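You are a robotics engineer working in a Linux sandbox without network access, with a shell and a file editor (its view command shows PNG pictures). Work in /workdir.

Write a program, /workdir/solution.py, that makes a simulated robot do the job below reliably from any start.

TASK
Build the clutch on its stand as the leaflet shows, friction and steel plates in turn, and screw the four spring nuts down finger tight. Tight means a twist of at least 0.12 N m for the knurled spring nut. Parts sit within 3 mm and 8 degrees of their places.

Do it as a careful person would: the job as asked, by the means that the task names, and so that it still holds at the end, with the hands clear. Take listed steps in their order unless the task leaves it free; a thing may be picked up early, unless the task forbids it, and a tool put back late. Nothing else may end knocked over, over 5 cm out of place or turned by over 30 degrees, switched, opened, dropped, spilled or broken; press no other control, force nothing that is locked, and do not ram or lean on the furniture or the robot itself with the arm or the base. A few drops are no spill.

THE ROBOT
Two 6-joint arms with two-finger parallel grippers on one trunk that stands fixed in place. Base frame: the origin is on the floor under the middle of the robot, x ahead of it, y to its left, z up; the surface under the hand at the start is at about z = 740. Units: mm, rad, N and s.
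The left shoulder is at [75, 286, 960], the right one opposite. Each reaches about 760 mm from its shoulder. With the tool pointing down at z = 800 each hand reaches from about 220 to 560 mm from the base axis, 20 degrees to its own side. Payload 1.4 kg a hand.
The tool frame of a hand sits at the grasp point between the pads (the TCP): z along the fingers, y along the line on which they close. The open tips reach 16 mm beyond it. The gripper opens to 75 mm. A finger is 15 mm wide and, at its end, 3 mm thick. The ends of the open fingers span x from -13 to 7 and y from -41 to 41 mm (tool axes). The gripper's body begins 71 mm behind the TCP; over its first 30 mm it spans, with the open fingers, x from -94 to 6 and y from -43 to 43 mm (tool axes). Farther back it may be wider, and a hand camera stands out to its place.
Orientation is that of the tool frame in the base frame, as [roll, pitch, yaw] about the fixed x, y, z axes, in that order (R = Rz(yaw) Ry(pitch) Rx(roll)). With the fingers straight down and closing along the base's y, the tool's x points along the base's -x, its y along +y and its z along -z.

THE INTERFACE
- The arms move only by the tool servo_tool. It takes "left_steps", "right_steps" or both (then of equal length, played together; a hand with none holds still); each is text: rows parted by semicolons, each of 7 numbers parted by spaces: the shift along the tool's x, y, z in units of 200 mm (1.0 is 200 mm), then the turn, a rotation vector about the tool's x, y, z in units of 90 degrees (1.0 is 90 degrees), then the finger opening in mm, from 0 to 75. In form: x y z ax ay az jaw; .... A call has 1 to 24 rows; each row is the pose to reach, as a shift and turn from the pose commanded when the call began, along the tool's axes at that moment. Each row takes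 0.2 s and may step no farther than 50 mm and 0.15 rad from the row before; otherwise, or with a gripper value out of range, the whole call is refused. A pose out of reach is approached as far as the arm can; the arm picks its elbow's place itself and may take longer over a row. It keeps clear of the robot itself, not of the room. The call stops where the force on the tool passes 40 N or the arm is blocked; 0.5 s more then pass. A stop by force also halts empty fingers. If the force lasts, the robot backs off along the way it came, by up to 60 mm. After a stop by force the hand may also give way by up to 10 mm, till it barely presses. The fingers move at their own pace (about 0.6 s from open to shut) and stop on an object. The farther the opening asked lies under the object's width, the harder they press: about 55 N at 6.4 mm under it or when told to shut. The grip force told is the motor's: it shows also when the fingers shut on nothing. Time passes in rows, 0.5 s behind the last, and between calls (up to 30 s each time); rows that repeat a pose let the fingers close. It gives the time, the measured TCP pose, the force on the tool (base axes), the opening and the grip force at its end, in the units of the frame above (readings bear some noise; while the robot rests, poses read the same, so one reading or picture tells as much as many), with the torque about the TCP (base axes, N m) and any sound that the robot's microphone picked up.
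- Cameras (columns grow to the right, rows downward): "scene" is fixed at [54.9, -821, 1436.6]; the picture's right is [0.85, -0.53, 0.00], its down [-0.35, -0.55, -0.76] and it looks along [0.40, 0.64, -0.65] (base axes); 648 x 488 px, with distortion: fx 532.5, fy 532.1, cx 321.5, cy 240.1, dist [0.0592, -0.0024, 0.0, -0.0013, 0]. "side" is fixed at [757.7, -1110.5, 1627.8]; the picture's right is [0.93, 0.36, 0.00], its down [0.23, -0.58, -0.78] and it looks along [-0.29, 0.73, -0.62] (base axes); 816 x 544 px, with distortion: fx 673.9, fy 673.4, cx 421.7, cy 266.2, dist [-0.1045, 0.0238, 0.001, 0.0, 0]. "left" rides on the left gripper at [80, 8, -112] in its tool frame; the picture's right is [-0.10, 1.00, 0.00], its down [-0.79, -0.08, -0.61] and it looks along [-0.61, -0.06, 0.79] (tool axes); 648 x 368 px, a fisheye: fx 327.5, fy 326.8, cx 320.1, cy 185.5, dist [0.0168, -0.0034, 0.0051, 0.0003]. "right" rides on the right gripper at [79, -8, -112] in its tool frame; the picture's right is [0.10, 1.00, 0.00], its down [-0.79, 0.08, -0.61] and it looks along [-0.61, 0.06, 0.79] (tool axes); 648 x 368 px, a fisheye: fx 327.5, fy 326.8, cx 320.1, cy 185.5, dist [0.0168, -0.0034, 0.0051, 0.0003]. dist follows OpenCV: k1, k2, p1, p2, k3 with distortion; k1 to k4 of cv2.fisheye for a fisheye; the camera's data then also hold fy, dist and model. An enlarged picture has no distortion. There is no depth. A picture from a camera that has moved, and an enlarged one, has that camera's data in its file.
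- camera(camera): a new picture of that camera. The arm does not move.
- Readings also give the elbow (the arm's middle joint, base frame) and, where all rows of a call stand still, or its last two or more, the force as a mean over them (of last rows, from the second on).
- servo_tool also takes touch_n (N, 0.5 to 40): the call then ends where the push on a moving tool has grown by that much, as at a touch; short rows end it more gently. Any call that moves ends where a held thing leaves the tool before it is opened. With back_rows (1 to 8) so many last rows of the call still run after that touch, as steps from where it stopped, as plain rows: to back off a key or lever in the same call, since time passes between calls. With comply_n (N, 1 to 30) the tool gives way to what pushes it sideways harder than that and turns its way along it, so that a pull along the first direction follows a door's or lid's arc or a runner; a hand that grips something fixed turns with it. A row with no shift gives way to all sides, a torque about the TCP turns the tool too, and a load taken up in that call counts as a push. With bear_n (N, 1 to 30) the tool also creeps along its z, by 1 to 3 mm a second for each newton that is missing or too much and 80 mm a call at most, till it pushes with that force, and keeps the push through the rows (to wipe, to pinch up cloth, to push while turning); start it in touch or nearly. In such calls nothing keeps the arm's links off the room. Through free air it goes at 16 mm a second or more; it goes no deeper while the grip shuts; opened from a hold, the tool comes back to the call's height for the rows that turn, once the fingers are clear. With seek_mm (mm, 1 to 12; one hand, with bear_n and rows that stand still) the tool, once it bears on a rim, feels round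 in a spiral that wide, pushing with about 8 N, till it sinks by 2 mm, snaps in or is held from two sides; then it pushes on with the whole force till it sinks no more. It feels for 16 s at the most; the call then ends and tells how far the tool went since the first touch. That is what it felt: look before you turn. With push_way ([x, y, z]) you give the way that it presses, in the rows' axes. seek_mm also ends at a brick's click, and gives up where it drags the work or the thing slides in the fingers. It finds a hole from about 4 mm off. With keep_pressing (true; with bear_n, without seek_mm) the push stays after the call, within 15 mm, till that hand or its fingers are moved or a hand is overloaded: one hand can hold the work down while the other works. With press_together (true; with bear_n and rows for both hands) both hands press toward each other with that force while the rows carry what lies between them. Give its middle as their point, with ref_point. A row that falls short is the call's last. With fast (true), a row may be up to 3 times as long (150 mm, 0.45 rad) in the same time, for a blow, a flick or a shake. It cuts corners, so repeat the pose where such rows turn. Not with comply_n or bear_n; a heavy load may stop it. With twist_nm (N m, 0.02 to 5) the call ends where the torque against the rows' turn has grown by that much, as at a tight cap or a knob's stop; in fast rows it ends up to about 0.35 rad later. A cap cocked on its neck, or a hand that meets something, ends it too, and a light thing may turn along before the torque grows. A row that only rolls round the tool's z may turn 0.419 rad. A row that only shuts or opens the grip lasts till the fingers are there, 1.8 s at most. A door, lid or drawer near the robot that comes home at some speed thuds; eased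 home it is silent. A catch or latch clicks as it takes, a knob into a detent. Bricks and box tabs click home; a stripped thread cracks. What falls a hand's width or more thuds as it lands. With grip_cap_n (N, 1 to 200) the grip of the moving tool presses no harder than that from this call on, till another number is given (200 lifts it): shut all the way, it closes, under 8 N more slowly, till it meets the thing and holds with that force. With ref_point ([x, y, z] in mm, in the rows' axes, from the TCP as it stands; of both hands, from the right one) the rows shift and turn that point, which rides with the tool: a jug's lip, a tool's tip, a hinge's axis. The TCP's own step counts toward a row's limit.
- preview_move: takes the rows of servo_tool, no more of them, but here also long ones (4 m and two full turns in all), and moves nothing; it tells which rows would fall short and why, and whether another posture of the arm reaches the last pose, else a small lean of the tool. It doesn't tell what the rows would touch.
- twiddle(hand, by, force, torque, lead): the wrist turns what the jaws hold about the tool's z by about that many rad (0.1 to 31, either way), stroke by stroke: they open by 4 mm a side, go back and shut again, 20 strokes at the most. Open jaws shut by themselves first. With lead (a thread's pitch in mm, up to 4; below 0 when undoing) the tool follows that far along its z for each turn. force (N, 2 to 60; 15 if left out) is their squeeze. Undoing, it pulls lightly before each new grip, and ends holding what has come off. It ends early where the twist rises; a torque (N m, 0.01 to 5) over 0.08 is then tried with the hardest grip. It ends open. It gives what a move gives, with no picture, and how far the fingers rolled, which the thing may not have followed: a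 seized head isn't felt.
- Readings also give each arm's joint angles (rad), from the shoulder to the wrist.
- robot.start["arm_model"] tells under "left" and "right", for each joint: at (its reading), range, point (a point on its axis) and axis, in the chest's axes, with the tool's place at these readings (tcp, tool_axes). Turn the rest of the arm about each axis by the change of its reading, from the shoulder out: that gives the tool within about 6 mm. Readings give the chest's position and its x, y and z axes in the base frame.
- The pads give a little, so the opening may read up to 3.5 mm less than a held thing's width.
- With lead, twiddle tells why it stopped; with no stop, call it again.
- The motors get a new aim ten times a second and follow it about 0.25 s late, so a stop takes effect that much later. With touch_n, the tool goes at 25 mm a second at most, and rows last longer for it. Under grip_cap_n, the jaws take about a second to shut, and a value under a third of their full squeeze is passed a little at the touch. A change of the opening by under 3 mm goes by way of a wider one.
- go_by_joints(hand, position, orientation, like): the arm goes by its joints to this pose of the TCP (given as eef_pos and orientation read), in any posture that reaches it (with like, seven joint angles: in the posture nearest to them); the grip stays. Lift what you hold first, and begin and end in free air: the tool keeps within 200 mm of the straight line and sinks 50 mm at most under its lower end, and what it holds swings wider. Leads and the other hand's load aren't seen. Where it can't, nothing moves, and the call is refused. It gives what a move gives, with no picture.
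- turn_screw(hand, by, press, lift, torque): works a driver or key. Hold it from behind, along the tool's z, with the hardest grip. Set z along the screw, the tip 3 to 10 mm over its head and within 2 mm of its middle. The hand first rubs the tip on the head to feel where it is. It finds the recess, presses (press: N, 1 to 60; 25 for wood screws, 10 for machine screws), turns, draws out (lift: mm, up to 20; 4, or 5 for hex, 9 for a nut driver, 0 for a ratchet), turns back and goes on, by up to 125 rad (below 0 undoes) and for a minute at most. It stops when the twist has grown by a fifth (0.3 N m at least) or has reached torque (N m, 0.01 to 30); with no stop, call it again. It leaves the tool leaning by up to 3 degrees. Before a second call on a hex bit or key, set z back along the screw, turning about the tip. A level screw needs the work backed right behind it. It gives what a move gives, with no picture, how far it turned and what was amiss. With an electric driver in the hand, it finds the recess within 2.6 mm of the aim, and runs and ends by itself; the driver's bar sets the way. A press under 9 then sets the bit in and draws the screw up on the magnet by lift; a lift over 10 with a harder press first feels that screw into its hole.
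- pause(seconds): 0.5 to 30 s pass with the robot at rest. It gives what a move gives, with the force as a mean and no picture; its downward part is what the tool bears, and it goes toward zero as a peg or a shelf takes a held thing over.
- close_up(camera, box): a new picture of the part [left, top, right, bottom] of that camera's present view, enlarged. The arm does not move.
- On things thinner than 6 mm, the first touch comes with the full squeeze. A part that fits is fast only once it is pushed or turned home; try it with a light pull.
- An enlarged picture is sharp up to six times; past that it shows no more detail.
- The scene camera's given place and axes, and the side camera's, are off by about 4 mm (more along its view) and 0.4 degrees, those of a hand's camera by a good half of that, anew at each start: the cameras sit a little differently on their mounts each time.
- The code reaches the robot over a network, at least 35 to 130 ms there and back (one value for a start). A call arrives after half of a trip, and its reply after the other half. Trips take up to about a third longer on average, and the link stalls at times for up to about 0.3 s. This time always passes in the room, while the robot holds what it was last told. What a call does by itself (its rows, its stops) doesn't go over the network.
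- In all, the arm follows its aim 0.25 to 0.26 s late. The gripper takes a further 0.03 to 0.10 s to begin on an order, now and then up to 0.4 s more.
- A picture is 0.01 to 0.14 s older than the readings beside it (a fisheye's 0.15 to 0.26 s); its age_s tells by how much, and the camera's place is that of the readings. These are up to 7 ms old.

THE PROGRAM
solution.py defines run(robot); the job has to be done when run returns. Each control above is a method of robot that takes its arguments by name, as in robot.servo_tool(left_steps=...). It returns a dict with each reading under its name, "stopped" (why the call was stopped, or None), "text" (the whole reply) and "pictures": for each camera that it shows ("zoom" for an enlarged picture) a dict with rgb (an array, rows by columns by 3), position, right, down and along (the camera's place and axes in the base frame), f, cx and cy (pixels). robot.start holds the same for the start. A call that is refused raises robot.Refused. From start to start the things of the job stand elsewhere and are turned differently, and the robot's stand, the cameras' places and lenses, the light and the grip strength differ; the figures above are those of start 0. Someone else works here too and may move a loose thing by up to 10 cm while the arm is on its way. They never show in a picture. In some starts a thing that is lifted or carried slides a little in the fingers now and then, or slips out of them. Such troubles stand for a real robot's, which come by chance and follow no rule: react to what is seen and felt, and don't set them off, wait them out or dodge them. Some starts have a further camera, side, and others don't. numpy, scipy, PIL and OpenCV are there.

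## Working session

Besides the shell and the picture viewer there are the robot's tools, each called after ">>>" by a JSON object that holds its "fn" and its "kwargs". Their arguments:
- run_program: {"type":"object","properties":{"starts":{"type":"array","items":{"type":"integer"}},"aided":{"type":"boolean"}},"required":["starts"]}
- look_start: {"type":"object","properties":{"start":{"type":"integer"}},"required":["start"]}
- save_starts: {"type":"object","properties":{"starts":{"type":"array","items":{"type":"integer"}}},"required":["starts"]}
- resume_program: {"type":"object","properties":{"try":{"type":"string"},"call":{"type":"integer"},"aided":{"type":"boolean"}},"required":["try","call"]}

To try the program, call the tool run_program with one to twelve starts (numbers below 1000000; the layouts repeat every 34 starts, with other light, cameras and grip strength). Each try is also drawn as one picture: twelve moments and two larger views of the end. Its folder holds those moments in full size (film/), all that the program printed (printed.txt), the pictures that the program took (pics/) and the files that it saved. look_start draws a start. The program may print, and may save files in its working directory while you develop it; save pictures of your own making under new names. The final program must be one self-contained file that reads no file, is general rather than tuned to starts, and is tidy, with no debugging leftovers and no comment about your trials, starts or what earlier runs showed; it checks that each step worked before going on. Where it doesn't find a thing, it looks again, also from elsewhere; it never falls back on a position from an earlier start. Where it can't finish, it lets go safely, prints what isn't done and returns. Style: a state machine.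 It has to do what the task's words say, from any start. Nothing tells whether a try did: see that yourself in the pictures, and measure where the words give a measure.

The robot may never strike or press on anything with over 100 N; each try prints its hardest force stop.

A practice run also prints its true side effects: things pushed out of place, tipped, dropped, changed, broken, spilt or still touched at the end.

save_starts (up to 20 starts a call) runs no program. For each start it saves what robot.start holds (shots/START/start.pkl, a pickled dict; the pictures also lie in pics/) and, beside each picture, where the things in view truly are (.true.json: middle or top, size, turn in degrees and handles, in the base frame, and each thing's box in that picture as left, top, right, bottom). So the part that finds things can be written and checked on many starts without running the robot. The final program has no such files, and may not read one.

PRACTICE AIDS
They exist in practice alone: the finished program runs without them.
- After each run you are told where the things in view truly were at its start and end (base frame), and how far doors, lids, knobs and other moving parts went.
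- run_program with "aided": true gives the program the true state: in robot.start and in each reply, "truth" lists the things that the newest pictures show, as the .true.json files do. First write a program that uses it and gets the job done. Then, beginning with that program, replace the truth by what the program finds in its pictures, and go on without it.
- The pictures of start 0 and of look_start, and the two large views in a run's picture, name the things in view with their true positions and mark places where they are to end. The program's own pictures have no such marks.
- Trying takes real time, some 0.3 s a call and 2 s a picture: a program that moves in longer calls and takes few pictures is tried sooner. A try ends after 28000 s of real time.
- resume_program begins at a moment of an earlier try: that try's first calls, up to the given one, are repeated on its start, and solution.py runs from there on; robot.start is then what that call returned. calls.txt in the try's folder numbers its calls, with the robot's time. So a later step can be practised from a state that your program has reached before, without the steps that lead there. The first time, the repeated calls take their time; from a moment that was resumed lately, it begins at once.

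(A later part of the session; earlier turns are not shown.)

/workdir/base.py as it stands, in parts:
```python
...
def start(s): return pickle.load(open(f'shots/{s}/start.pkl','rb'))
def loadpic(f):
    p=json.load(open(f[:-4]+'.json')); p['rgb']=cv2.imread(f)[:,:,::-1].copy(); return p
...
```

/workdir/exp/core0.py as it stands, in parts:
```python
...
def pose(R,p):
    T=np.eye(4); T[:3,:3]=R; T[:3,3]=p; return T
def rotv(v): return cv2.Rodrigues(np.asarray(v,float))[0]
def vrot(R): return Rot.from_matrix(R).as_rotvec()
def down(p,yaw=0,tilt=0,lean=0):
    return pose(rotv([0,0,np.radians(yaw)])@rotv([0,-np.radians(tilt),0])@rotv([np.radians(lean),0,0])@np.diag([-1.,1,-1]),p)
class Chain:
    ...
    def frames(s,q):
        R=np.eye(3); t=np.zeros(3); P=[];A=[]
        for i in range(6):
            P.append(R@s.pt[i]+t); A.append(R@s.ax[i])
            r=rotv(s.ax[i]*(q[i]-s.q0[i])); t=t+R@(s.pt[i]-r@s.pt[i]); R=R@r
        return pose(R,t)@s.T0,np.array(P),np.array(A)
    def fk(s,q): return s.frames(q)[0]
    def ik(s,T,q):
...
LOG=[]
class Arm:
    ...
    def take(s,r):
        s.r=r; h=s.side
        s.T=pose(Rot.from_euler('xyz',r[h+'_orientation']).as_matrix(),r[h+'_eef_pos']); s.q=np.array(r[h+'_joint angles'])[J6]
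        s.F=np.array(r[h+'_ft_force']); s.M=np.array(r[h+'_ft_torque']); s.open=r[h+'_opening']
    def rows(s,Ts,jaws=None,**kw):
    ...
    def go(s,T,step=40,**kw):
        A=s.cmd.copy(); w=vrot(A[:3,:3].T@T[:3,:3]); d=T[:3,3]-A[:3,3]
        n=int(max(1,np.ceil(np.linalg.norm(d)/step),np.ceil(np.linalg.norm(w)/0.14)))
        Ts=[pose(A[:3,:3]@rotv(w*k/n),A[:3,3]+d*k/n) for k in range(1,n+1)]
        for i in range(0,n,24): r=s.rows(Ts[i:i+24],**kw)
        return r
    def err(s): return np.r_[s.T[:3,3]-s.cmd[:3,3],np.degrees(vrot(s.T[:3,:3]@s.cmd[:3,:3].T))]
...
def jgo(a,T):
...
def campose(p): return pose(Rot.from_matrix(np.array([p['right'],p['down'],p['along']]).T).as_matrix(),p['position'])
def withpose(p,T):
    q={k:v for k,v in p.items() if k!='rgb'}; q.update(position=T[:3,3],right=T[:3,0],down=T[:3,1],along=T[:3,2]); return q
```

View /workdir/v/a.png

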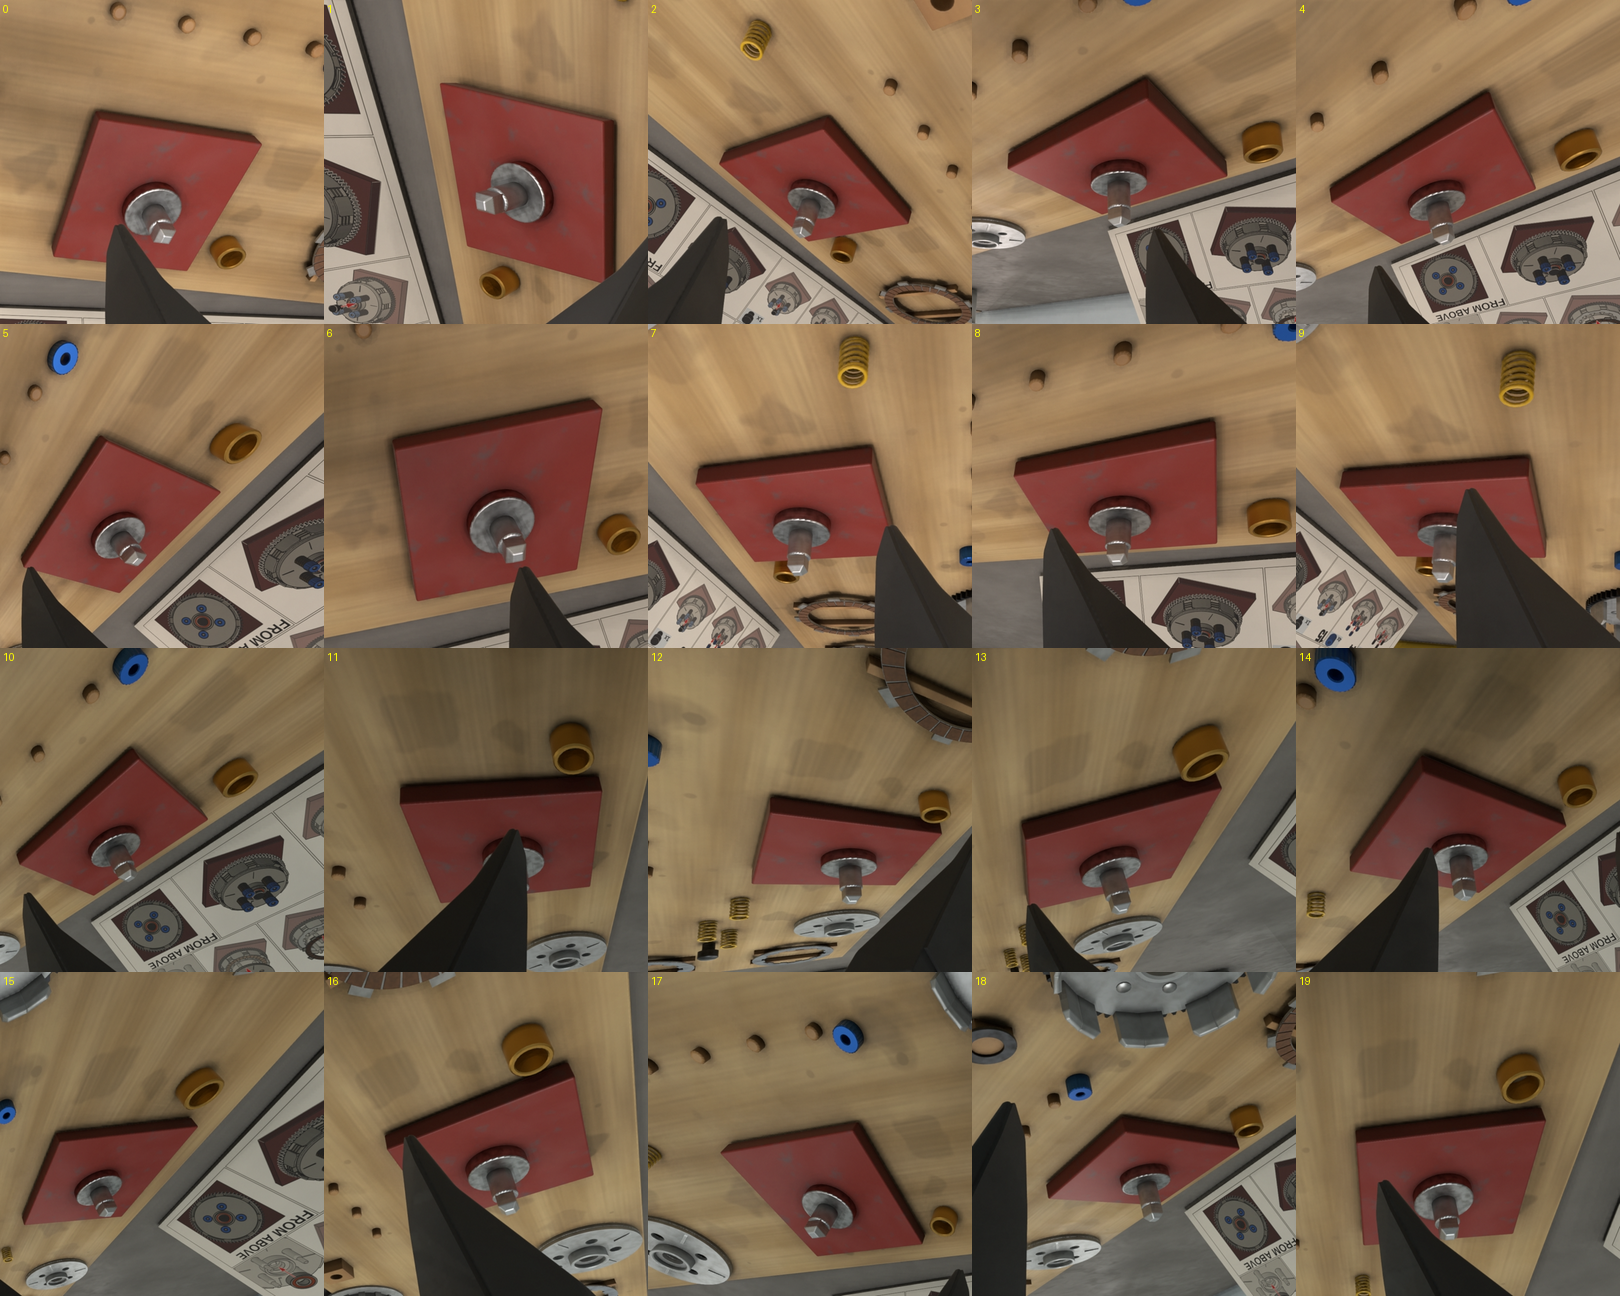

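```bash
cd /workdir; cat > exp/vis0.py <<'EOF'
import sys; sys.path.insert(0,'/workdir/exp')
from core0 import *
def unit(v): return v/np.linalg.norm(v,axis=-1,keepdims=True)
def apply(T,X): return X@T[:3,:3].T+T[:3,3]
inv=np.linalg.inv
def twist(x): return pose(rotv(x[3:]),x[:3])
def untwist(T): return np.r_[T[:3,3],vrot(T[:3,:3])]
class View:
    def __init__(s,p,T=None):
        s.p=p; s.T=campose(p) if T is None else T; s.f=p['f']; s.c=np.array([p['cx'],p['cy']])
        s.im=cv2.GaussianBlur(p['rgb'].astype(np.float32),(0,0),0.9)
    def px(s,Xc): return s.f*Xc[:,:2]/Xc[:,2:]+s.c
    def project(s,X): return s.px(apply(inv(s.T),np.atleast_2d(X)))
    def ray(s,uv): return unit(np.c_[(np.atleast_2d(uv)-s.c)/s.f,np.ones(len(np.atleast_2d(uv)))])@s.T[:3,:3].T
    def onplane(s,uv,z):
        d=s.ray(uv); o=s.T[:3,3]; return o+d*((z-o[2])/d[:,2:3])
def red(im): return (im[...,0]-im[...,1])/(im.sum(-1)+30)
def search(F,uv,n,R):
    k=np.arange(-R-2,R+3,dtype=np.float32)
    M=(uv[:,None,:]+k[None,:,None]*n[:,None,:]).astype(np.float32)
    S=cv2.remap(F,M[...,0],M[...,1],cv2.INTER_LINEAR,borderMode=cv2.BORDER_REPLICATE)
    g=(S[:,:-2]-S[:,2:])
    g=np.linalg.norm(g,axis=2) if g.ndim==3 else g
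    k=k[1:-1]; sc=g*np.exp(-0.5*(k/(R*0.9))**2)
    i=sc[:,1:-1].argmax(1)+1; r=np.arange(len(i)); a,b,c=g[r,i-1],g[r,i],g[r,i+1]
    ok=(b>=a)&(b>=c)&(uv>3).all(1)&(uv[:,0]<F.shape[1]-4)&(uv[:,1]<F.shape[0]-4)
    return k[i]+np.clip(0.5*(a-c)/np.minimum(a-2*b+c,-1e-9),-1,1),b*ok
def stand_edges(cam,H=12,rho=1.0,W=60):
    P=[];Tg=[]
    for k in range(4):
        o=rotv([0,0,k*np.pi/2]); n=o[:,0]; t=o[:,1]
        z=-H+rho if cam@n>W else -rho
        s=np.linspace(-W+4,W-4,40)
        p=n*(W-rho)+s[:,None]*t+[0,0,z]
        m=unit(np.cross(t,cam-p)); m*=np.sign(m@(n if cam@n>W or cam@n>-W else n))[:,None]
        P.append(p+rho*m); Tg.append(np.tile(t,(40,1)))
    return np.vstack(P),np.vstack(Tg)
def fit_stand(v,M,ranges=(40,25,12,6,3,3),**kw):
    """M: stand in camera frame"""
    F=red(v.im)
    for R in ranges:
        P,Tg=stand_edges(inv(M)[:3,3],**kw)
        uv=v.px(apply(M,P)); t=unit(v.px(apply(M,P+Tg*0.1))-uv); n=np.c_[t[:,1],-t[:,0]]
        n*=np.sign(((uv-v.px(M[None,:3,3]))*n).sum(1))[:,None]
        d,g=search(F,uv,n,R); tgt=uv+d[:,None]*n; w0=(g>0.02)*1.0
        for it in range(8):
            X=apply(M,P); r=((v.px(X)-tgt)*n).sum(1)
            J=np.array([((v.px(apply(M@twist(e*h),P))-v.px(X))*n).sum(1)/h for e,h in zip(np.eye(6),[1e-2]*3+[1e-4]*3)]).T
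            sg=max(0.4,R/3/(1+it*0.4)); w=w0/(1+(r/sg)**2)**2
            Hs=J.T@(J*w[:,None]); M=M@twist(-np.linalg.solve(Hs+np.diag([1e-3]*3+[10]*3),J.T@(w*r)))
    good=(np.abs(r)<1)&(w0>0)
    return M,Hs,good.mean(),np.sqrt(np.mean(r[good]**2)),(P,tgt,n,good)
def stand_init(v,S):
    F=red(v.im); m=cv2.morphologyEx((F>0.17).astype(np.uint8),cv2.MORPH_OPEN,np.ones((5,5)))
    m&=(v.im[...,1]<1.45*v.im[...,2]+8)
    nl,lab,st,ce=cv2.connectedComponentsWithStats(m); k=1+st[1:,4].argmax()
    ys,xs=np.nonzero(lab==k); h=cv2.convexHull(np.c_[xs,ys]); mo=cv2.moments(h); c=np.array([mo['m10'],mo['m01']])/mo['m00']
    M=inv(v.T)@S
    for _ in range(3):
        box=np.array([[x,y,z] for x in(-60,60) for y in(-60,60) for z in (0,-12)],float)
        mo=cv2.moments(cv2.convexHull(v.px(apply(M,box)).astype(np.float32))); c0=np.array([mo['m10'],mo['m01']])/mo['m00']
        a=unit(np.r_[(c0-v.c)/v.f,1]); b=unit(np.r_[(c-v.c)/v.f,1])
        M=pose(rotv(np.cross(a,b)),[0,0,0])@M
    return M
EOF
cat > exp/a1.py <<'EOF'
from vis0 import *
for run in ['005_start0','005_start19']:
    C=pickle.load(open(f'runs/{run}/cal.pkl','rb')); S=pose(np.eye(3),C['S']); out=[]
    v=View(C['scene']); M,H,g,rms,_=fit_stand(v,stand_init(v,S)); print('scene',untwist(v.T@M),g,rms)
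    for d in C['D']:
        v=View(d['zoom']); M,H,g,rms,E=fit_stand(v,stand_init(v,S))
        Tc=S@inv(M); e=np.r_[Tc[:3,3]-v.T[:3,3],np.degrees(vrot(Tc[:3,:3]@v.T[:3,:3].T))]
        if len(out)%6==0: print(d['side'],e,'%.2f %.2f'%(g,rms),np.degrees(np.sqrt(np.diag(inv(H))[3:]))*0.4)
        z={k:x for k,x in d['zoom'].items() if k!='rgb'}
        out.append(dict({k:x for k,x in d.items() if k not in('zoom','full')},M=M,H=H,g=g,E=E,z=z))
    print(np.sort([o['g'] for o in out])[:10])
    pickle.dump(dict(D=out,model=C['model'],S=S,log=C['log']),open(f'exp/{run}.pkl','wb'))
EOF
python3 exp/a1.py
```

```text
scene [443.43 -91.39 744.     0.56   0.02   0.27] 0.025 0.44480404249157507
right [ 0.72  0.12 -1.13 -2.19 -0.2   2.18] 0.90 0.13 [0.06 0.05 0.03]
right [ 2.79 -1.34  0.87 -2.4  -0.15  1.25] 0.86 0.16 [0.05 0.04 0.05]
right [-0.54  0.28 -0.02 -3.22 -0.44  1.64] 0.76 0.29 [0.06 0.04 0.04]
right [ 2.53 -4.48  0.38 -2.14  0.08  1.96] 0.88 0.24 [0.07 0.05 0.04]
right [ 0.62 -1.98 -2.16 -2.89 -0.58  2.06] 0.78 0.21 [0.05 0.03 0.03]
left [10.04 13.75  6.92  4.77 -2.2  -4.14] 0.89 0.27 [0.06 0.04 0.04]
left [-0.7   4.69  9.31  6.35 -0.55 -2.94] 0.81 0.29 [0.04 0.06 0.04]
left [ 4.46  5.76  0.79  5.52 -1.68 -3.45] 0.86 0.17 [0.04 0.04 0.04]
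left [13.08 -9.37  7.24  2.72 -1.22 -4.97] 0.62 0.25 [0.04 0.08 0.03]
left [11.06  6.22 -2.28  5.25 -1.69 -3.31] 0.89 0.21 [0.04 0.04 0.06]
[0.54 0.62 0.64 0.7  0.71 0.71 0.71 0.73 0.74 0.74]
scene [ 492.87 -111.02  769.86   -0.      0.     -0.  ] 1.0 0.053846983194298766
right [-5.45  0.27 -3.75 -1.63 -2.06  0.24] 0.95 0.10 [0.05 0.05 0.03]
right [-1.7  -3.75 -0.45 -1.44 -1.94 -0.42] 0.96 0.10 [0.04 0.04 0.04]
right [-4.49  6.95  2.47 -0.44 -1.8  -0.22] 0.87 0.30 [0.05 0.04 0.04]
right [-3.45 -3.73 -1.91 -1.03 -1.53  0.06] 0.97 0.26 [0.07 0.04 0.03]
right [-10.68  -1.82  11.34  -3.12  -1.64  -0.41] 0.79 0.20 [0.03 0.05 0.05]
left [-14.63  -1.62   5.86  -3.12  -0.28  -0.39] 0.79 0.14 [0.06 0.04 0.06]
left [-10.72   6.67  10.4   -3.08  -0.58  -1.01] 0.81 0.25 [0.05 0.04 0.05]
left [-11.26  -8.27  -9.51  -2.74  -2.22   0.09] 0.98 0.10 [0.04 0.04 0.04]
left [-12.92 -11.58  -5.02  -2.42  -0.99  -0.07] 0.94 0.22 [0.05 0.03 0.04]
left [-12.39  -0.13   3.44   0.19  -4.     0.2 ] 0.79 0.22 [0.04 0.06 0.05]
[0.31 0.68 0.75 0.76 0.77 0.78 0.78 0.79 0.79 0.79]
```

```bash
cd /workdir; cat > exp/a2.py <<'EOF'
from vis0 import *
from scipy.optimize import least_squares
def gtorque(ch,q):
    F,P,A=ch.frames(q)
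    ms=[(1,0.5*(P[1]+P[2]),1.4),(2,0.5*(P[2]+P[3]),1.0),(3,0.5*(P[3]+P[5]),0.45),(4,P[5],0.37),(5,P[5]+F[:3,2]*40,0.6)]
    t=np.zeros(6)
    for l,c,m in ms:
        for j in range(l+1): t[j]+=np.cross(c-P[j],[0,0,-9.81e-3*m])@A[j]
    return t
for run in ['005_start0','005_start19']:
  C=pickle.load(open(f'exp/{run}.pkl','rb'))
  for side in ['right','left']:
    ch=Chain(C['model'][side]); D=[d for d in C['D'] if d['side']==side and d['g']>0.6]
    TCs=np.array([untwist(inv(d['T'])@campose(d['z'])) for d in D]); TC=twist(TCs.mean(0))
    fe=np.array([untwist(inv(ch.fk(d['q']))@d['T']) for d in D])
    print(run,side,'TC',TCs.mean(0),TCs.std(0)*[1,1,1,57,57,57],'fk-read',fe.mean(0)*[1,1,1,57,57,57],fe.std(0)*[1,1,1,57,57,57])
    tau=np.array([gtorque(ch,d['q']) for d in D])
    dq=np.array([np.sign(ch.ik(d['cmd'],d['q'])-d['q']) for d in D])
    Q=np.array([d['q'] for d in D]); mv=np.sign(np.diff(np.vstack([ch.q0,Q]),axis=0))
    feats=dict(off=np.ones_like(tau),comp=tau,sg=np.tanh(tau/0.05),mv=mv,gain=Q-Q.mean(0),s2=np.sin(2*Q),c2=np.cos(2*Q))
    for names in (['off'],['off','comp'],['off','comp','sg'],['off','comp','mv'],['off','comp','sg','mv'],['off','comp','sg','mv','gain']):
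        def res(x,raw=False):
            S=C['S']@twist([x[0],x[1],0,0,0,0]); mount=TC@twist(x[2:8]*[1,1,1,.01,.01,.01]); out=[]
            for i,d in enumerate(D):
                q=d['q']+np.radians(sum(feats[n][i]*x[8+6*k:14+6*k] for k,n in enumerate(names)))
                Tc=ch.fk(q)@mount; Tm=S@inv(d['M'])
                out.append(np.r_[untwist(inv(inv(Tm)@S)@(inv(Tc)@S))[:3]/1.0,np.degrees(vrot(Tm[:3,:3]@Tc[:3,:3].T))/0.2])
            out=np.array(out)
            return out*[1,1,1,.2,.2,.2] if raw else np.r_[out.ravel(),x[:2]/5,x[2:5]/2,x[5:8]/0.4,x[8:]/3]
        r=least_squares(res,np.zeros(8+6*len(names)),loss='soft_l1')
        print('  ',names,np.sqrt((res(r.x,True)**2).mean(0)))
        if len(names) in (2,4,5):
            print('      ',r.x[:8]); 
            for k,n in enumerate(names): print('      ',n,r.x[8+6*k:14+6*k])
EOF
python3 exp/a2.py
```

```text
005_start0 right TC [  79.38   -7.23 -111.47   -0.53   -0.48    1.42] [0.65 0.46 0.28 0.04 0.04 0.03] fk-read [-0.01 -0.    0.03 -0.   -0.01 -0.01] [0.23 0.23 0.22 0.06 0.05 0.06]
   ['off'] [2.54 3.02 2.92 0.65 0.67 0.51]
   ['off', 'comp'] [2.6  3.   2.66 0.63 0.7  0.52]
       [-3.92 -3.39  3.15  5.   -5.07 -0.13 -0.09 -0.22]
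       off [ 0.29 -0.45  0.81 -0.53  2.14 -1.94]
       comp [ 0.    0.05  0.09  0.37 -0.38 -0.  ]
   ['off', 'comp', 'sg'] [2.61 2.97 2.66 0.63 0.7  0.52]
   ['off', 'comp', 'mv'] [2.61 3.01 2.77 0.62 0.68 0.5 ]
   ['off', 'comp', 'sg', 'mv'] [2.62 2.99 2.8  0.63 0.68 0.5 ]
       [-2.37 -3.98  2.88  5.   -4.91 -0.1  -0.04 -0.17]
       off [ 0.17 -0.15  0.03 -0.5   2.15 -2.08]
       comp [-0.    0.06  0.18  0.35 -0.17 -0.  ]
       sg [-0.   -0.15  0.03  0.07 -0.03 -0.  ]
       mv [-0.14 -0.08  0.05  0.12  0.03 -0.08]
   ['off', 'comp', 'sg', 'mv', 'gain'] [2.43 2.84 2.95 0.63 0.69 0.48]
       [-2.75 -3.55  2.8   4.02 -3.61 -0.08 -0.05 -0.17]
       off [ 0.24 -0.14 -1.01 -0.02  2.15 -2.01]
       comp [ 0.    0.03  0.57 -0.11  1.4  -0.  ]
       sg [-0.   -0.15 -1.01  0.07 -0.07 -0.  ]
       mv [-0.17 -0.14 -0.01  0.09  0.   -0.02]
       gain [ 0.15  0.86  0.54 -0.07  0.82 -0.09]
005_start0 left TC [  79.17    7.56 -111.57   -0.5    -0.55    1.6 ] [0.28 0.34 0.21 0.04 0.04 0.03] fk-read [ 0.02 -0.01  0.05 -0.01 -0.02  0.  ] [0.32 0.25 0.24 0.06 0.06 0.06]
   ['off'] [3.79 4.27 3.49 0.62 0.81 0.72]
   ['off', 'comp'] [3.81 4.17 3.47 0.6  0.84 0.7 ]
       [-11.48   6.52   1.28   1.68  -3.89   0.55   0.73   0.29]
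       off [ 0.97 -2.65  1.53  0.67  2.56 -4.71]
       comp [-0.    0.1   0.27  0.17  1.89  0.  ]
   ['off', 'comp', 'sg'] [3.58 4.28 3.59 0.59 0.83 0.69]
   ['off', 'comp', 'mv'] [3.41 5.01 3.35 0.58 0.79 0.59]
   ['off', 'comp', 'sg', 'mv'] [3.35 4.89 3.37 0.57 0.8  0.6 ]
       [-10.39   7.09   1.15   1.53  -4.45   0.53   0.67   0.29]
       off [ 0.84 -1.3   0.78  0.86  2.51 -4.84]
       comp [ 0.    0.12  0.17 -0.04  0.19 -0.  ]
       sg [-0.   -1.3   0.78  0.17  0.19 -0.  ]
       mv [-0.16 -0.12 -0.04 -0.08 -0.29 -0.2 ]
   ['off', 'comp', 'sg', 'mv', 'gain'] [3.16 4.55 3.24 0.57 0.79 0.52]
       [-10.42   7.01   2.07   2.33  -2.77   0.81   0.52   0.21]
       off [ 0.81 -0.15  0.71 -0.2   2.61 -4.92]
       comp [ 0.   -0.26  0.42  1.22 -3.24 -0.  ]
       sg [-0.   -0.15  0.71  0.12  0.06 -0.  ]
       mv [-0.26 -0.16 -0.09 -0.05 -0.41 -0.15]
       gain [ 0.59  4.05  1.01  1.44 -1.44 -0.21]
005_start19 right TC [  80.14   -7.5  -111.77   -0.53   -0.48    1.42] [0.54 0.72 0.34 0.06 0.05 0.05] fk-read [ 0.05  0.05  0.02 -0.   -0.01 -0.  ] [0.22 0.24 0.23 0.05 0.05 0.05]
   ['off'] [2.5  2.86 2.56 0.66 0.67 0.47]
   ['off', 'comp'] [2.42 2.89 2.39 0.67 0.67 0.47]
       [ 5.9  -0.38  0.56  1.25 -5.3   0.15 -0.47 -0.37]
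       off [ 0.13 -0.43  0.21 -2.01  1.61 -0.15]
       comp [ 0.    0.03  0.09  0.22 -0.23 -0.  ]
   ['off', 'comp', 'sg'] [2.36 2.9  2.51 0.68 0.64 0.47]
   ['off', 'comp', 'mv'] [2.41 2.77 2.51 0.63 0.65 0.44]
   ['off', 'comp', 'sg', 'mv'] [2.34 2.78 2.59 0.63 0.63 0.44]
       [ 6.14 -0.88  0.42  1.64 -5.96  0.24 -0.4  -0.31]
       off [ 0.03 -0.2  -0.01 -2.16  1.6  -0.27]
       comp [-0.    0.03  0.14 -0.03 -0.33  0.  ]
       sg [-0.   -0.2  -0.01  0.17  0.05 -0.  ]
       mv [-0.13  0.06  0.16  0.13  0.07 -0.08]
   ['off', 'comp', 'sg', 'mv', 'gain'] [2.23 2.62 2.72 0.64 0.64 0.43]
       [ 5.97 -1.19  0.32  1.45 -5.47  0.24 -0.37 -0.29]
       off [ 0.    0.13 -0.95 -1.98  1.61 -0.3 ]
       comp [ 0.   -0.1   0.54 -0.38  0.81 -0.  ]
       sg [ 0.    0.13 -0.95  0.17  0.04 -0.  ]
       mv [-0.14  0.05  0.14  0.11  0.05 -0.03]
       gain [ 0.1   1.51  0.43 -0.04  0.63 -0.05]
005_start19 left TC [  79.28    8.34 -111.53   -0.5    -0.55    1.6 ] [0.33 0.35 0.29 0.04 0.06 0.03] fk-read [ 0.04 -0.05  0.06  0.01 -0.01 -0.01] [0.33 0.27 0.22 0.06 0.06 0.05]
   ['off'] [3.91 3.58 3.26 0.67 0.81 0.71]
   ['off', 'comp'] [4.13 3.3  3.41 0.62 0.86 0.68]
       [11.11 -0.98 -0.96  7.07 -2.12  1.41  0.46  0.41]
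       off [ 0.15 -2.56  2.06 -5.84 -0.23 -0.03]
       comp [-0.    0.1   0.33 -0.43  1.19  0.  ]
   ['off', 'comp', 'sg'] [3.92 3.43 3.58 0.62 0.86 0.67]
   ['off', 'comp', 'mv'] [4.06 3.58 3.46 0.6  0.83 0.57]
   ['off', 'comp', 'sg', 'mv'] [3.98 3.54 3.52 0.59 0.84 0.57]
       [11.69 -0.59 -0.68  7.19 -1.74  1.34  0.36  0.31]
       off [ 0.04 -1.48  0.37 -5.63 -0.23 -0.19]
       comp [-0.    0.14  0.57 -0.81 -0.21 -0.  ]
       sg [ 0.   -1.48  0.37  0.15  0.19  0.  ]
       mv [-0.08 -0.12  0.01 -0.12 -0.23 -0.18]
   ['off', 'comp', 'sg', 'mv', 'gain'] [3.86 3.67 3.26 0.59 0.85 0.51]
       [13.6  -1.41 -0.34  8.47 -1.02  1.62  0.27  0.23]
       off [-0.07 -0.6  -0.16 -6.2  -0.24 -0.3 ]
       comp [ 0.   -0.09  0.8  -0.01 -2.01  0.  ]
       sg [ 0.   -0.6  -0.16  0.08  0.09  0.  ]
       mv [-0.15 -0.15 -0.12 -0.14 -0.33 -0.11]
       gain [ 0.2   3.21  1.48  1.27 -0.69 -0.34]
```

```bash
cd /workdir; cat exp/core0.py > solution.py; cat >> solution.py <<'EOF'
def run(robot):
    R=Arm(robot,'right'); L=Arm(robot,'left'); a=R
    w=[t for t in robot.start['truth'] if t['name']=='thrust washer'][0]['centre']
    S=np.array([w[0]+187,w[1]-112,762.])
    rng=np.random.default_rng(1); D=[]
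    jgo(L,down([300,420,1000],yaw=20))
    p0=robot.start['pictures'][a.side]; TC=np.linalg.inv(a.ch.T0)@campose(p0)
    B=down(S+[-10,0,95],yaw=23,tilt=10)
    jgo(a,B); q0=a.ch.ik(B,a.q)
    def shot():
        r=robot.pause(seconds=0.5); a.take(r)
        u=project(withpose(p0,a.T@TC),S+np.array([[60,60,0],[60,-60,0],[-60,60,0],[-60,-60,0]]))
        b=[max(0,int(u[:,0].min()-20)),max(0,int(u[:,1].min()-20)),min(648,int(u[:,0].max()+20)),int(u[:,1].max()+20)]
        z=robot.close_up(camera=a.side,box=b)['pictures']['zoom']
        D.append(dict(side=a.side,q=a.q,T=a.T,cmd=a.cmd,F=a.F,M=a.M,zoom=z,box=b))
    for j in range(6):
        for d in [2.5,1,-0.5,-2.5,-1,0.5,0]:
            q=q0.copy(); q[j]+=np.radians(d); a.rows([a.ch.fk(q)]*2); shot()
    dz=np.radians([0.4,0.9,0.9,0.6,0.5,0.45]); out={}
    pats=dict(none=[0,0],
      a=[2*(-1)**k for k in range(6)]+[1.5,-1,0.5,0],
      b=[3*(1-k/12)*(-1)**k for k in range(12)]+[0],
      c=[1.8*(1-k/20)*(1,1,-1,-1)[k%4] for k in range(16)]+[0],
      d=[1.4*(-1)**k for k in range(10)]+[0.7,0],
      e=[4*(-1)**k for k in range(4)]+[3,-2,1,0])
    for name,pat in pats.items():
        E=[]
        for i in range(8):
            q=q0+np.radians(rng.choice([-2.5,2.5],6)); a.rows([a.ch.fk(q)])
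            q=q0+np.radians(rng.uniform(-.3,.3,6))
            a.rows([a.ch.fk(q)]+[a.ch.fk(q+dz*k*np.array([1,1,-1,1,1,1])) for k in pat]); E.append(np.r_[np.degrees(a.q-q),a.err()[:3]])
            if name in 'bc' and i%2: shot()
        print(name,np.mean(E,0),np.std(E,0))
    pickle.dump(dict(D=D,model=robot.start['arm_model'],S=S,log=LOG),open('cal.pkl','wb'))
EOF
```

```text
(no output)
```

>>> {"fn": "run_program", "kwargs": {"starts": [0], "aided": true}}

```text
start 0: the program crashed; ended at 107 s after 141 calls; force stops 0; side effects: none; picture: runs/006_start0/film.png
truly, at the start (base frame, mm): bronze bush middle [540.0, -20.0, 759.0], turned -179.0 degrees; clutch basket middle [357.0, 105.0, 764.0], turned -90.0 degrees; thrust washer middle [313.0, 2.0, 758.0], turned -90.0 degrees; clutch hub middle [295.0, -331.0, 776.0], turned 158.0 degrees; friction plate middle [513.0, 105.0, 758.0], turned -90.0 degrees; steel plate middle [513.0, -470.0, 758.0], turned -90.0 degrees; friction plate middle [513.0, 250.0, 758.0], turned -90.0 degrees; steel plate middle [357.0, -470.0, 758.0], turned -90.0 degrees; friction plate middle [357.0, 250.0, 758.0], turned -90.0 degrees; pressure plate middle [542.0, -334.0, 759.0], turned 31.0 degrees; release bearing middle [247.0, -58.0, 744.0], turned 67.0 degrees; clutch spring middle [240.0, 56.0, 750.0], turned -15.0 degrees; clutch spring middle [434.0, -346.0, 760.0], turned -107.0 degrees; clutch spring middle [416.0, -311.0, 760.0], turned -122.0 degrees; clutch spring middle [437.0, -245.0, 760.0], turned 157.0 degrees; lifter pin middle [418.0, -388.0, 760.0], turned 16.0 degrees
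truly, at the end (base frame, mm): bronze bush middle [540.0, -20.0, 759.0], turned -179.0 degrees; clutch basket middle [357.0, 105.0, 764.0], turned -90.0 degrees; thrust washer middle [313.0, 2.0, 758.0], turned -90.0 degrees; clutch hub middle [295.0, -331.0, 776.0], turned 158.0 degrees; friction plate middle [513.0, 105.0, 758.0], turned -90.0 degrees; steel plate middle [513.0, -470.0, 758.0], turned -90.0 degrees; friction plate middle [513.0, 250.0, 758.0], turned -90.0 degrees; steel plate middle [357.0, -470.0, 758.0], turned -90.0 degrees; friction plate middle [357.0, 250.0, 758.0], turned -90.0 degrees; pressure plate middle [542.0, -334.0, 759.0], turned 31.0 degrees; release bearing middle [247.0, -58.0, 744.0], turned 67.0 degrees; clutch spring middle [240.0, 56.0, 750.0], turned -15.0 degrees; clutch spring middle [434.0, -346.0, 760.0], turned -107.0 degrees; clutch spring middle [416.0, -311.0, 760.0], turned -122.0 degrees; clutch spring middle [437.0, -245.0, 760.0], turned 157.0 degrees; lifter pin middle [418.0, -388.0, 760.0], turned 16.0 degrees
Traceback (most recent call last):
  File "solution.py", line 106, in run
    q=q0+np.radians(rng.choice([-2.5,2.5],6)); a.rows([a.ch.fk(q)])
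                                               ~~~~~~^^^^^^^^^^^^^^
  File "solution.py", line 46, in rows
    r=s.robot.servo_tool(**{s.side+'_steps':'; '.join(out)},**kw)
Refused: row 1 steps farther than a row can; nothing moved
```

```bash
cd /workdir; cat > exp/a3.py <<'EOF'
from vis0 import *
C=pickle.load(open(f'runs/006_start0/cal.pkl','rb')); S=pose(np.eye(3),C['S']); ch=Chain(C['model']['right'])
TC=twist(np.mean([untwist(inv(d['T'])@campose(d['zoom'])) for d in C['D']],0))
O=[]
for i,d in enumerate(C['D']):
    v=View(d['zoom']); M,H,g,rms,E=fit_stand(v,stand_init(v,S))
    Tt=S@inv(M)@inv(TC); qt=ch.ik(Tt,d['q']); qr=ch.ik(d['T'],d['q'])
    O.append(np.r_[np.degrees(qr),np.degrees(qt-qr),Tt[:3,3]-d['T'][:3,3],g])
O=np.array(O); O[:,:15]-=np.median(O[:,:15],0)
for i,o in enumerate(O): print(i,o[:6],o[6:12],o[12:])
EOF
python3 exp/a3.py
```

```text
Traceback (most recent call last):
  File "/workdir/exp/a3.py", line 2, in <module>
    C=pickle.load(open(f'runs/006_start0/cal.pkl','rb')); S=pose(np.eye(3),C['S']); ch=Chain(C['model']['right'])
                  ~~~~^^^^^^^^^^^^^^^^^^^^^^^^^^^^^^^^^
FileNotFoundError: [Errno 2] No such file or directory: 'runs/006_start0/cal.pkl'
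```

```bash
cd /workdir; cat runs/006_start0/printed.txt | head -5; cat > exp/a3.py <<'EOF'
from vis0 import *
import glob
sys.path.insert(0,'/workdir'); from base import loadpic,start
S=pose(np.eye(3),[500,-110,762]); ch=Chain(start(0)['arm_model']['right'])
TC=twist(np.array([79.38,-7.23,-111.47,0,0,0])); p0=start(0)['pictures']['right']; TC[:3,:3]=(inv(ch.T0)@campose(p0))[:3,:3]
O=[]; q=[0.3,0.7,1.2,1.2,1.57,0]
for f in sorted(glob.glob('runs/006_start0/pics/*zoom.png')):
    v=View(loadpic(f)); M,H,g,rms,E=fit_stand(v,stand_init(v,S))
    Tt=S@inv(M)@inv(TC); Tr=v.T@inv(TC); qt=ch.ik(Tt,q); qr=ch.ik(Tr,q)
    O.append(np.r_[np.degrees(qr),np.degrees(qt-qr),Tt[:3,3]-Tr[:3,3],g])
O=np.array(O); O[:,:15]-=np.median(O[:,:15],0)
for i,o in enumerate(O): print(i,o[:6].round(1),o[6:12],o[12:].round(1))
EOF
python3 exp/a3.py
```

```text
Traceback (most recent call last):
0 [ 2.2  0.2 -0.8  0.7 -0.1  0.2] [-0.2  -0.29  0.51 -0.29 -0.05 -0.08] [ 0.1 -1.7  0.   0.8]
1 [ 1.4  0.1 -0.7  0.5 -0.1  0.1] [ 0.16 -0.16  0.28 -0.19 -0.03 -0.08] [-0.8  1.1  0.   0.8]
2 [-0.3  0.2 -0.2  0.  -0.   0. ] [ 0.16  0.01 -0.01  0.02 -0.    0.01] [-0.6  1.3 -0.   0.8]
3 [-2.2  0.2 -0.  -0.1  0.  -0. ] [ 0.14  0.24 -0.43  0.32 -0.01  0.08] [-0.3  1.5  0.1  0.8]
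4 [-1.2  0.3 -0.1 -0.1 -0.   0. ] [-0.21  0.11 -0.2   0.18 -0.    0.02] [ 0.6 -1.3  0.1  0.8]
5 [ 0.1  0.1  0.1 -0.2 -0.  -0. ] [-0.16  0.08 -0.12  0.06 -0.01 -0.01] [ 0.6 -1.  -0.1  0.8]
6 [-0.   0.1  0.1 -0.2 -0.1 -0. ] [ 0.01  0.11 -0.19  0.14  0.02  0.03] [0.  0.2 0.  0.8]
7 [-0.1  1.6  0.1 -0.2 -0.  -0. ] [ 0.1   0.11 -0.22  0.07  0.02  0.01] [0.2 1.  0.3 0.8]
8 [-0.1  1.6  0.2 -0.3 -0.   0. ] [ 0.05  0.1  -0.06 -0.03  0.01 -0.01] [-0.   0.4 -0.4  0.8]
9 [ 0.   0.6  0.1 -0.3 -0.  -0. ] [-0.02  0.12 -0.06 -0.01  0.    0.01] [ 0.1 -0.1 -0.6  0.8]
10 [-0.  -1.2  0.  -0.1 -0.  -0. ] [-0.01 -0.01  0.09 -0.    0.01  0.02] [-0.4 -0.1 -0.4  0.8]
11 [-0.  -1.1  0.  -0.1 -0.  -0. ] [ 0.01 -0.07  0.11 -0.02  0.01  0.01] [-0.4  0.   0.   0.8]
12 [ 0.  -0.3  0.   0.1 -0.  -0. ] [-0.03 -0.17  0.24 -0.19  0.05  0.02] [ 0.  -0.3  0.3  0.9]
13 [ 0.1 -0.1 -0.2  0.3 -0.  -0. ] [-0.06 -0.05  0.1  -0.08  0.01  0.  ] [ 0.1 -0.4 -0.   0.8]
14 [ 0.  -0.1  1.7  0.4 -0.  -0. ] [ 0.05 -0.08  0.18 -0.24  0.13  0.09] [ 0.  -0.  -0.3  0.8]
15 [ 0.1 -0.   0.8  0.5  0.   0. ] [-0.09 -0.12  0.27 -0.23  0.04  0.04] [ 0.1 -0.9 -0.3  0.8]
16 [ 0.1 -0.   0.2  0.1  0.   0. ] [-0.05 -0.03  0.1  -0.05  0.03 -0.01] [-0.1 -0.5 -0.2  0.8]
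17 [ 0.  -0.1 -2.1  0.   0.   0. ] [-0.07  0.04 -0.06  0.1  -0.09 -0.09] [0.1 0.  0.  0.8]
18 [ 0.1 -0.  -1.5  0.1  0.1  0.1] [-0.16  0.01 -0.01  0.1  -0.1  -0.09] [ 0.2 -0.9  0.   0.8]
19 [ 0.   0.  -0.3  0.3  0.   0. ] [-0.04 -0.03  0.06 -0.02 -0.02 -0.  ] [-0.  -0.2  0.   0.8]
20 [ 0.1  0.  -0.3  0.3  0.   0. ] [-0.07  0.01 -0.01  0.03 -0.03 -0.03] [ 0.1 -0.4  0.   0.8]
21 [-0.   0.  -0.3  2.5  0.  -0. ] [ 0.1  -0.23  0.38 -0.29  0.13  0.12] [-0.3  0.3 -0.   0.8]
22 [-0.   0.  -0.3  1.5  0.  -0. ] [ 0.08 -0.26  0.47 -0.33  0.1   0.06] [-0.5  0.2 -0.1  0.8]
23 [-0.   0.  -0.3 -0.3  0.   0. ] [ 0.01 -0.06  0.17 -0.13  0.02 -0.03] [-0.2  0.1 -0.2  0.8]
24 [ 0. -0. -0. -2.  0.  0.] [-0.07  0.22 -0.31  0.25 -0.06 -0.06] [ 0.1 -0.1 -0.2  0.8]
25 [ 0.1 -0.   0.  -1.3  0.1  0. ] [-0.13  0.08 -0.1   0.03 -0.05 -0.06] [ 0.5 -0.6 -0.1  0.8]
26 [ 0.   0.  -0.  -0.1  0.   0. ] [-0.01  0.01 -0.02  0.03 -0.   -0.01] [-0.1 -0.   0.1  0.8]
27 [-0.   0.   0.1 -0.2  0.   0. ] [ 0.02 -0.08  0.18 -0.12  0.03  0.  ] [-0.3  0.  -0.1  0.8]
28 [ 0.1 -0.1  0.2 -0.2  2.3 -0. ] [-0.09  0.12 -0.16  0.1  -0.05  0.02] [ 0.3 -0.3  0.1  0.9]
29 [ 0.  -0.   0.1 -0.2  1.5  0. ] [ 0.01  0.09 -0.1   0.05  0.03 -0.01] [0.1 0.2 0.  0.8]
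30 [-0.  -0.   0.1 -0.2 -0.2 -0. ] [ 0.01 -0.03  0.09 -0.07  0.07  0.  ] [-0.1 -0.  -0.2  0.8]
31 [-0.  -0.   0.1 -0.1 -2.1 -0.1] [ 0.01  0.04 -0.04  0.    0.08 -0.01] [ 0.1 -0.1 -0.4  0.8]
32 [-0.1 -0.  -0.1  0.2 -1.5 -0.1] [ 0.05 -0.02  0.01 -0.02 -0.04  0.02] [-0.2  0.6 -0.1  0.8]
33 [-0.1  0.  -0.2  0.1  0.1 -0.1] [ 0.06 -0.01  0.02  0.01 -0.07 -0.02] [-0.4  0.7  0.   0.8]
34 [-0.   0.  -0.2  0.1  0.  -0.1] [ 0.04 -0.01  0.01  0.01 -0.02 -0.01] [-0.3  0.4  0.   0.9]
35 [ 0.   0.  -0.2  0.2  0.   2.1] [-0.03 -0.12  0.2  -0.15 -0.04 -0.07] [-0.1 -0.2 -0.   0.8]
36 [-0.  -0.  -0.1  0.2 -0.   1.3] [ 0.02 -0.03  0.09 -0.09 -0.01  0.  ] [-0.2  0.3 -0.2  0.8]
37 [-0.   0.1 -0.2  0.2 -0.  -0.3] [ 0.06 -0.16  0.28 -0.2   0.07  0.07] [-0.3  0.3  0.1  0.8]
38 [-0.  -0.   0.1 -0.2 -0.  -2.3] [-0.    0.19 -0.27  0.16  0.03  0.04] [ 0.3  0.2 -0.2  0.9]
39 [ 0.1 -0.   0.2 -0.2  0.  -1.4] [-0.07  0.23 -0.41  0.31 -0.03 -0.02] [ 0.4 -0.2  0.1  0.9]
40 [ 0.  -0.   0.1  0.   0.   0.2] [-0.02  0.1  -0.17  0.13 -0.03 -0.04] [0.1 0.  0.  0.8]
41 [-0.  -0.   0.1 -0.  -0.   0.2] [ 0.    0.05 -0.09  0.07  0.   -0.01] [-0.   0.1  0.   0.8]
```

```bash
cd /workdir; cat exp/core0.py > solution.py; cat >> solution.py <<'EOF'
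def run(robot):
    R=Arm(robot,'right'); L=Arm(robot,'left'); a=R
    TR=robot.start['truth']
    w=[t for t in TR if t['name']=='thrust washer'][0]['centre']
    S=np.array([w[0]+187,w[1]-112,762.])
    rng=np.random.default_rng(1); D=[]
    jgo(L,down([120,560,1000],yaw=70)); jgo(R,down([120,-560,1080],yaw=-70))
    things=[(t['name'],np.array(t['centre']),t['size'][0],t) for t in TR]+[('stand',S+[0,0,15],130,None)]
    for cam in ['scene','side']:
        sc=robot.camera(camera=cam)['pictures'][cam]
        im=sc['rgb'].astype(float); m=((im[...,2]>1.5*im[...,0]+10)).astype(np.uint8)
        nl,lab,st,ce=cv2.connectedComponentsWithStats(m); W=im.shape[1]/12+1; H=im.shape[0]/12+1
        seen={}
        us=[(n,project(sc,c)[0],t) for n,c,s,t in things if seen.setdefault(n,id(t))==id(t) or t['tilt']]+[('nut',ce[k],None) for k in range(1,nl) if st[k,4]>12][:3]
        for n,u,t in us:
            x=np.clip(u[0],W,im.shape[1]-W); y=np.clip(u[1],H,im.shape[0]-H)
            z=robot.close_up(camera=cam,box=[int(x-W),int(y-H),int(x+W),int(y+H)])['pictures']['zoom']
            D.append(dict(cam=cam,name=n,t=t,zoom=z))
    sc=robot.start['pictures']['scene']
    if sc['position'][2]<1300:
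        for yaw in (-90,-45,0,45):
          for jaw in (75,16):
            a.jaw=jaw; jgo(a,down([380,-330,880],yaw=yaw)); u=project(sc,a.T[:3,3]+[0,0,55])[0]
            z=robot.close_up(camera='scene',box=[int(max(0,u[0]-120)),int(max(0,u[1]-90)),int(u[0]+120),int(u[1]+90)])['pictures']['zoom']
            D.append(dict(cam='scene',name='hand',T=a.T,jaw=a.open,zoom=z))
        for jaw in (75,50,32,16,0):
            a.jaw=jaw; jgo(a,down([380,-330,900]))
            D.append(dict(cam='right',name='fingers',T=a.T,jaw=a.open,zoom=robot.close_up(camera='right',box=[215,60,425,250])['pictures']['zoom']))
        a.jaw=75
    pickle.dump(dict(D=D,model=robot.start['arm_model'],S=S,log=LOG),open('cal.pkl','wb'))
    B=down(S+[-10,0,115],yaw=23,tilt=20)
    jgo(a,B); q0=a.ch.ik(B,a.q)
    dz=np.radians([0.3,0.9,-0.6,0.3,0.3,0.3]); out={}
    pats=dict(none=[0,0],
      a=[2*(-1)**k for k in range(6)]+[1.5,-1,0.5,0],
      b=[2.5*(1-k/14)*(-1)**k for k in range(12)]+[0],
      c=[2*(1-k/20)*(1,1,-1,-1)[k%4] for k in range(16)]+[0],
      d=[1.5*(-1)**k for k in range(10)]+[0.7,0],
      e=[2.5*(-1)**k for k in range(4)]+[1.5,-1,0])
    for name,pat in pats.items():
        E=[]
        for i in range(6):
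            q=q0+np.radians(rng.choice([-2,2],6)); a.go(a.ch.fk(q))
            q=q0+np.radians(rng.uniform(-.3,.3,6))
            a.rows([a.ch.fk(q)]+[a.ch.fk(q+dz*k) for k in pat]); E.append(np.r_[np.degrees(a.q-q),a.err()[:3]])
        print(name,np.mean(E,0)[6:],np.std(E,0))
EOF
```

```text
(no output)
```

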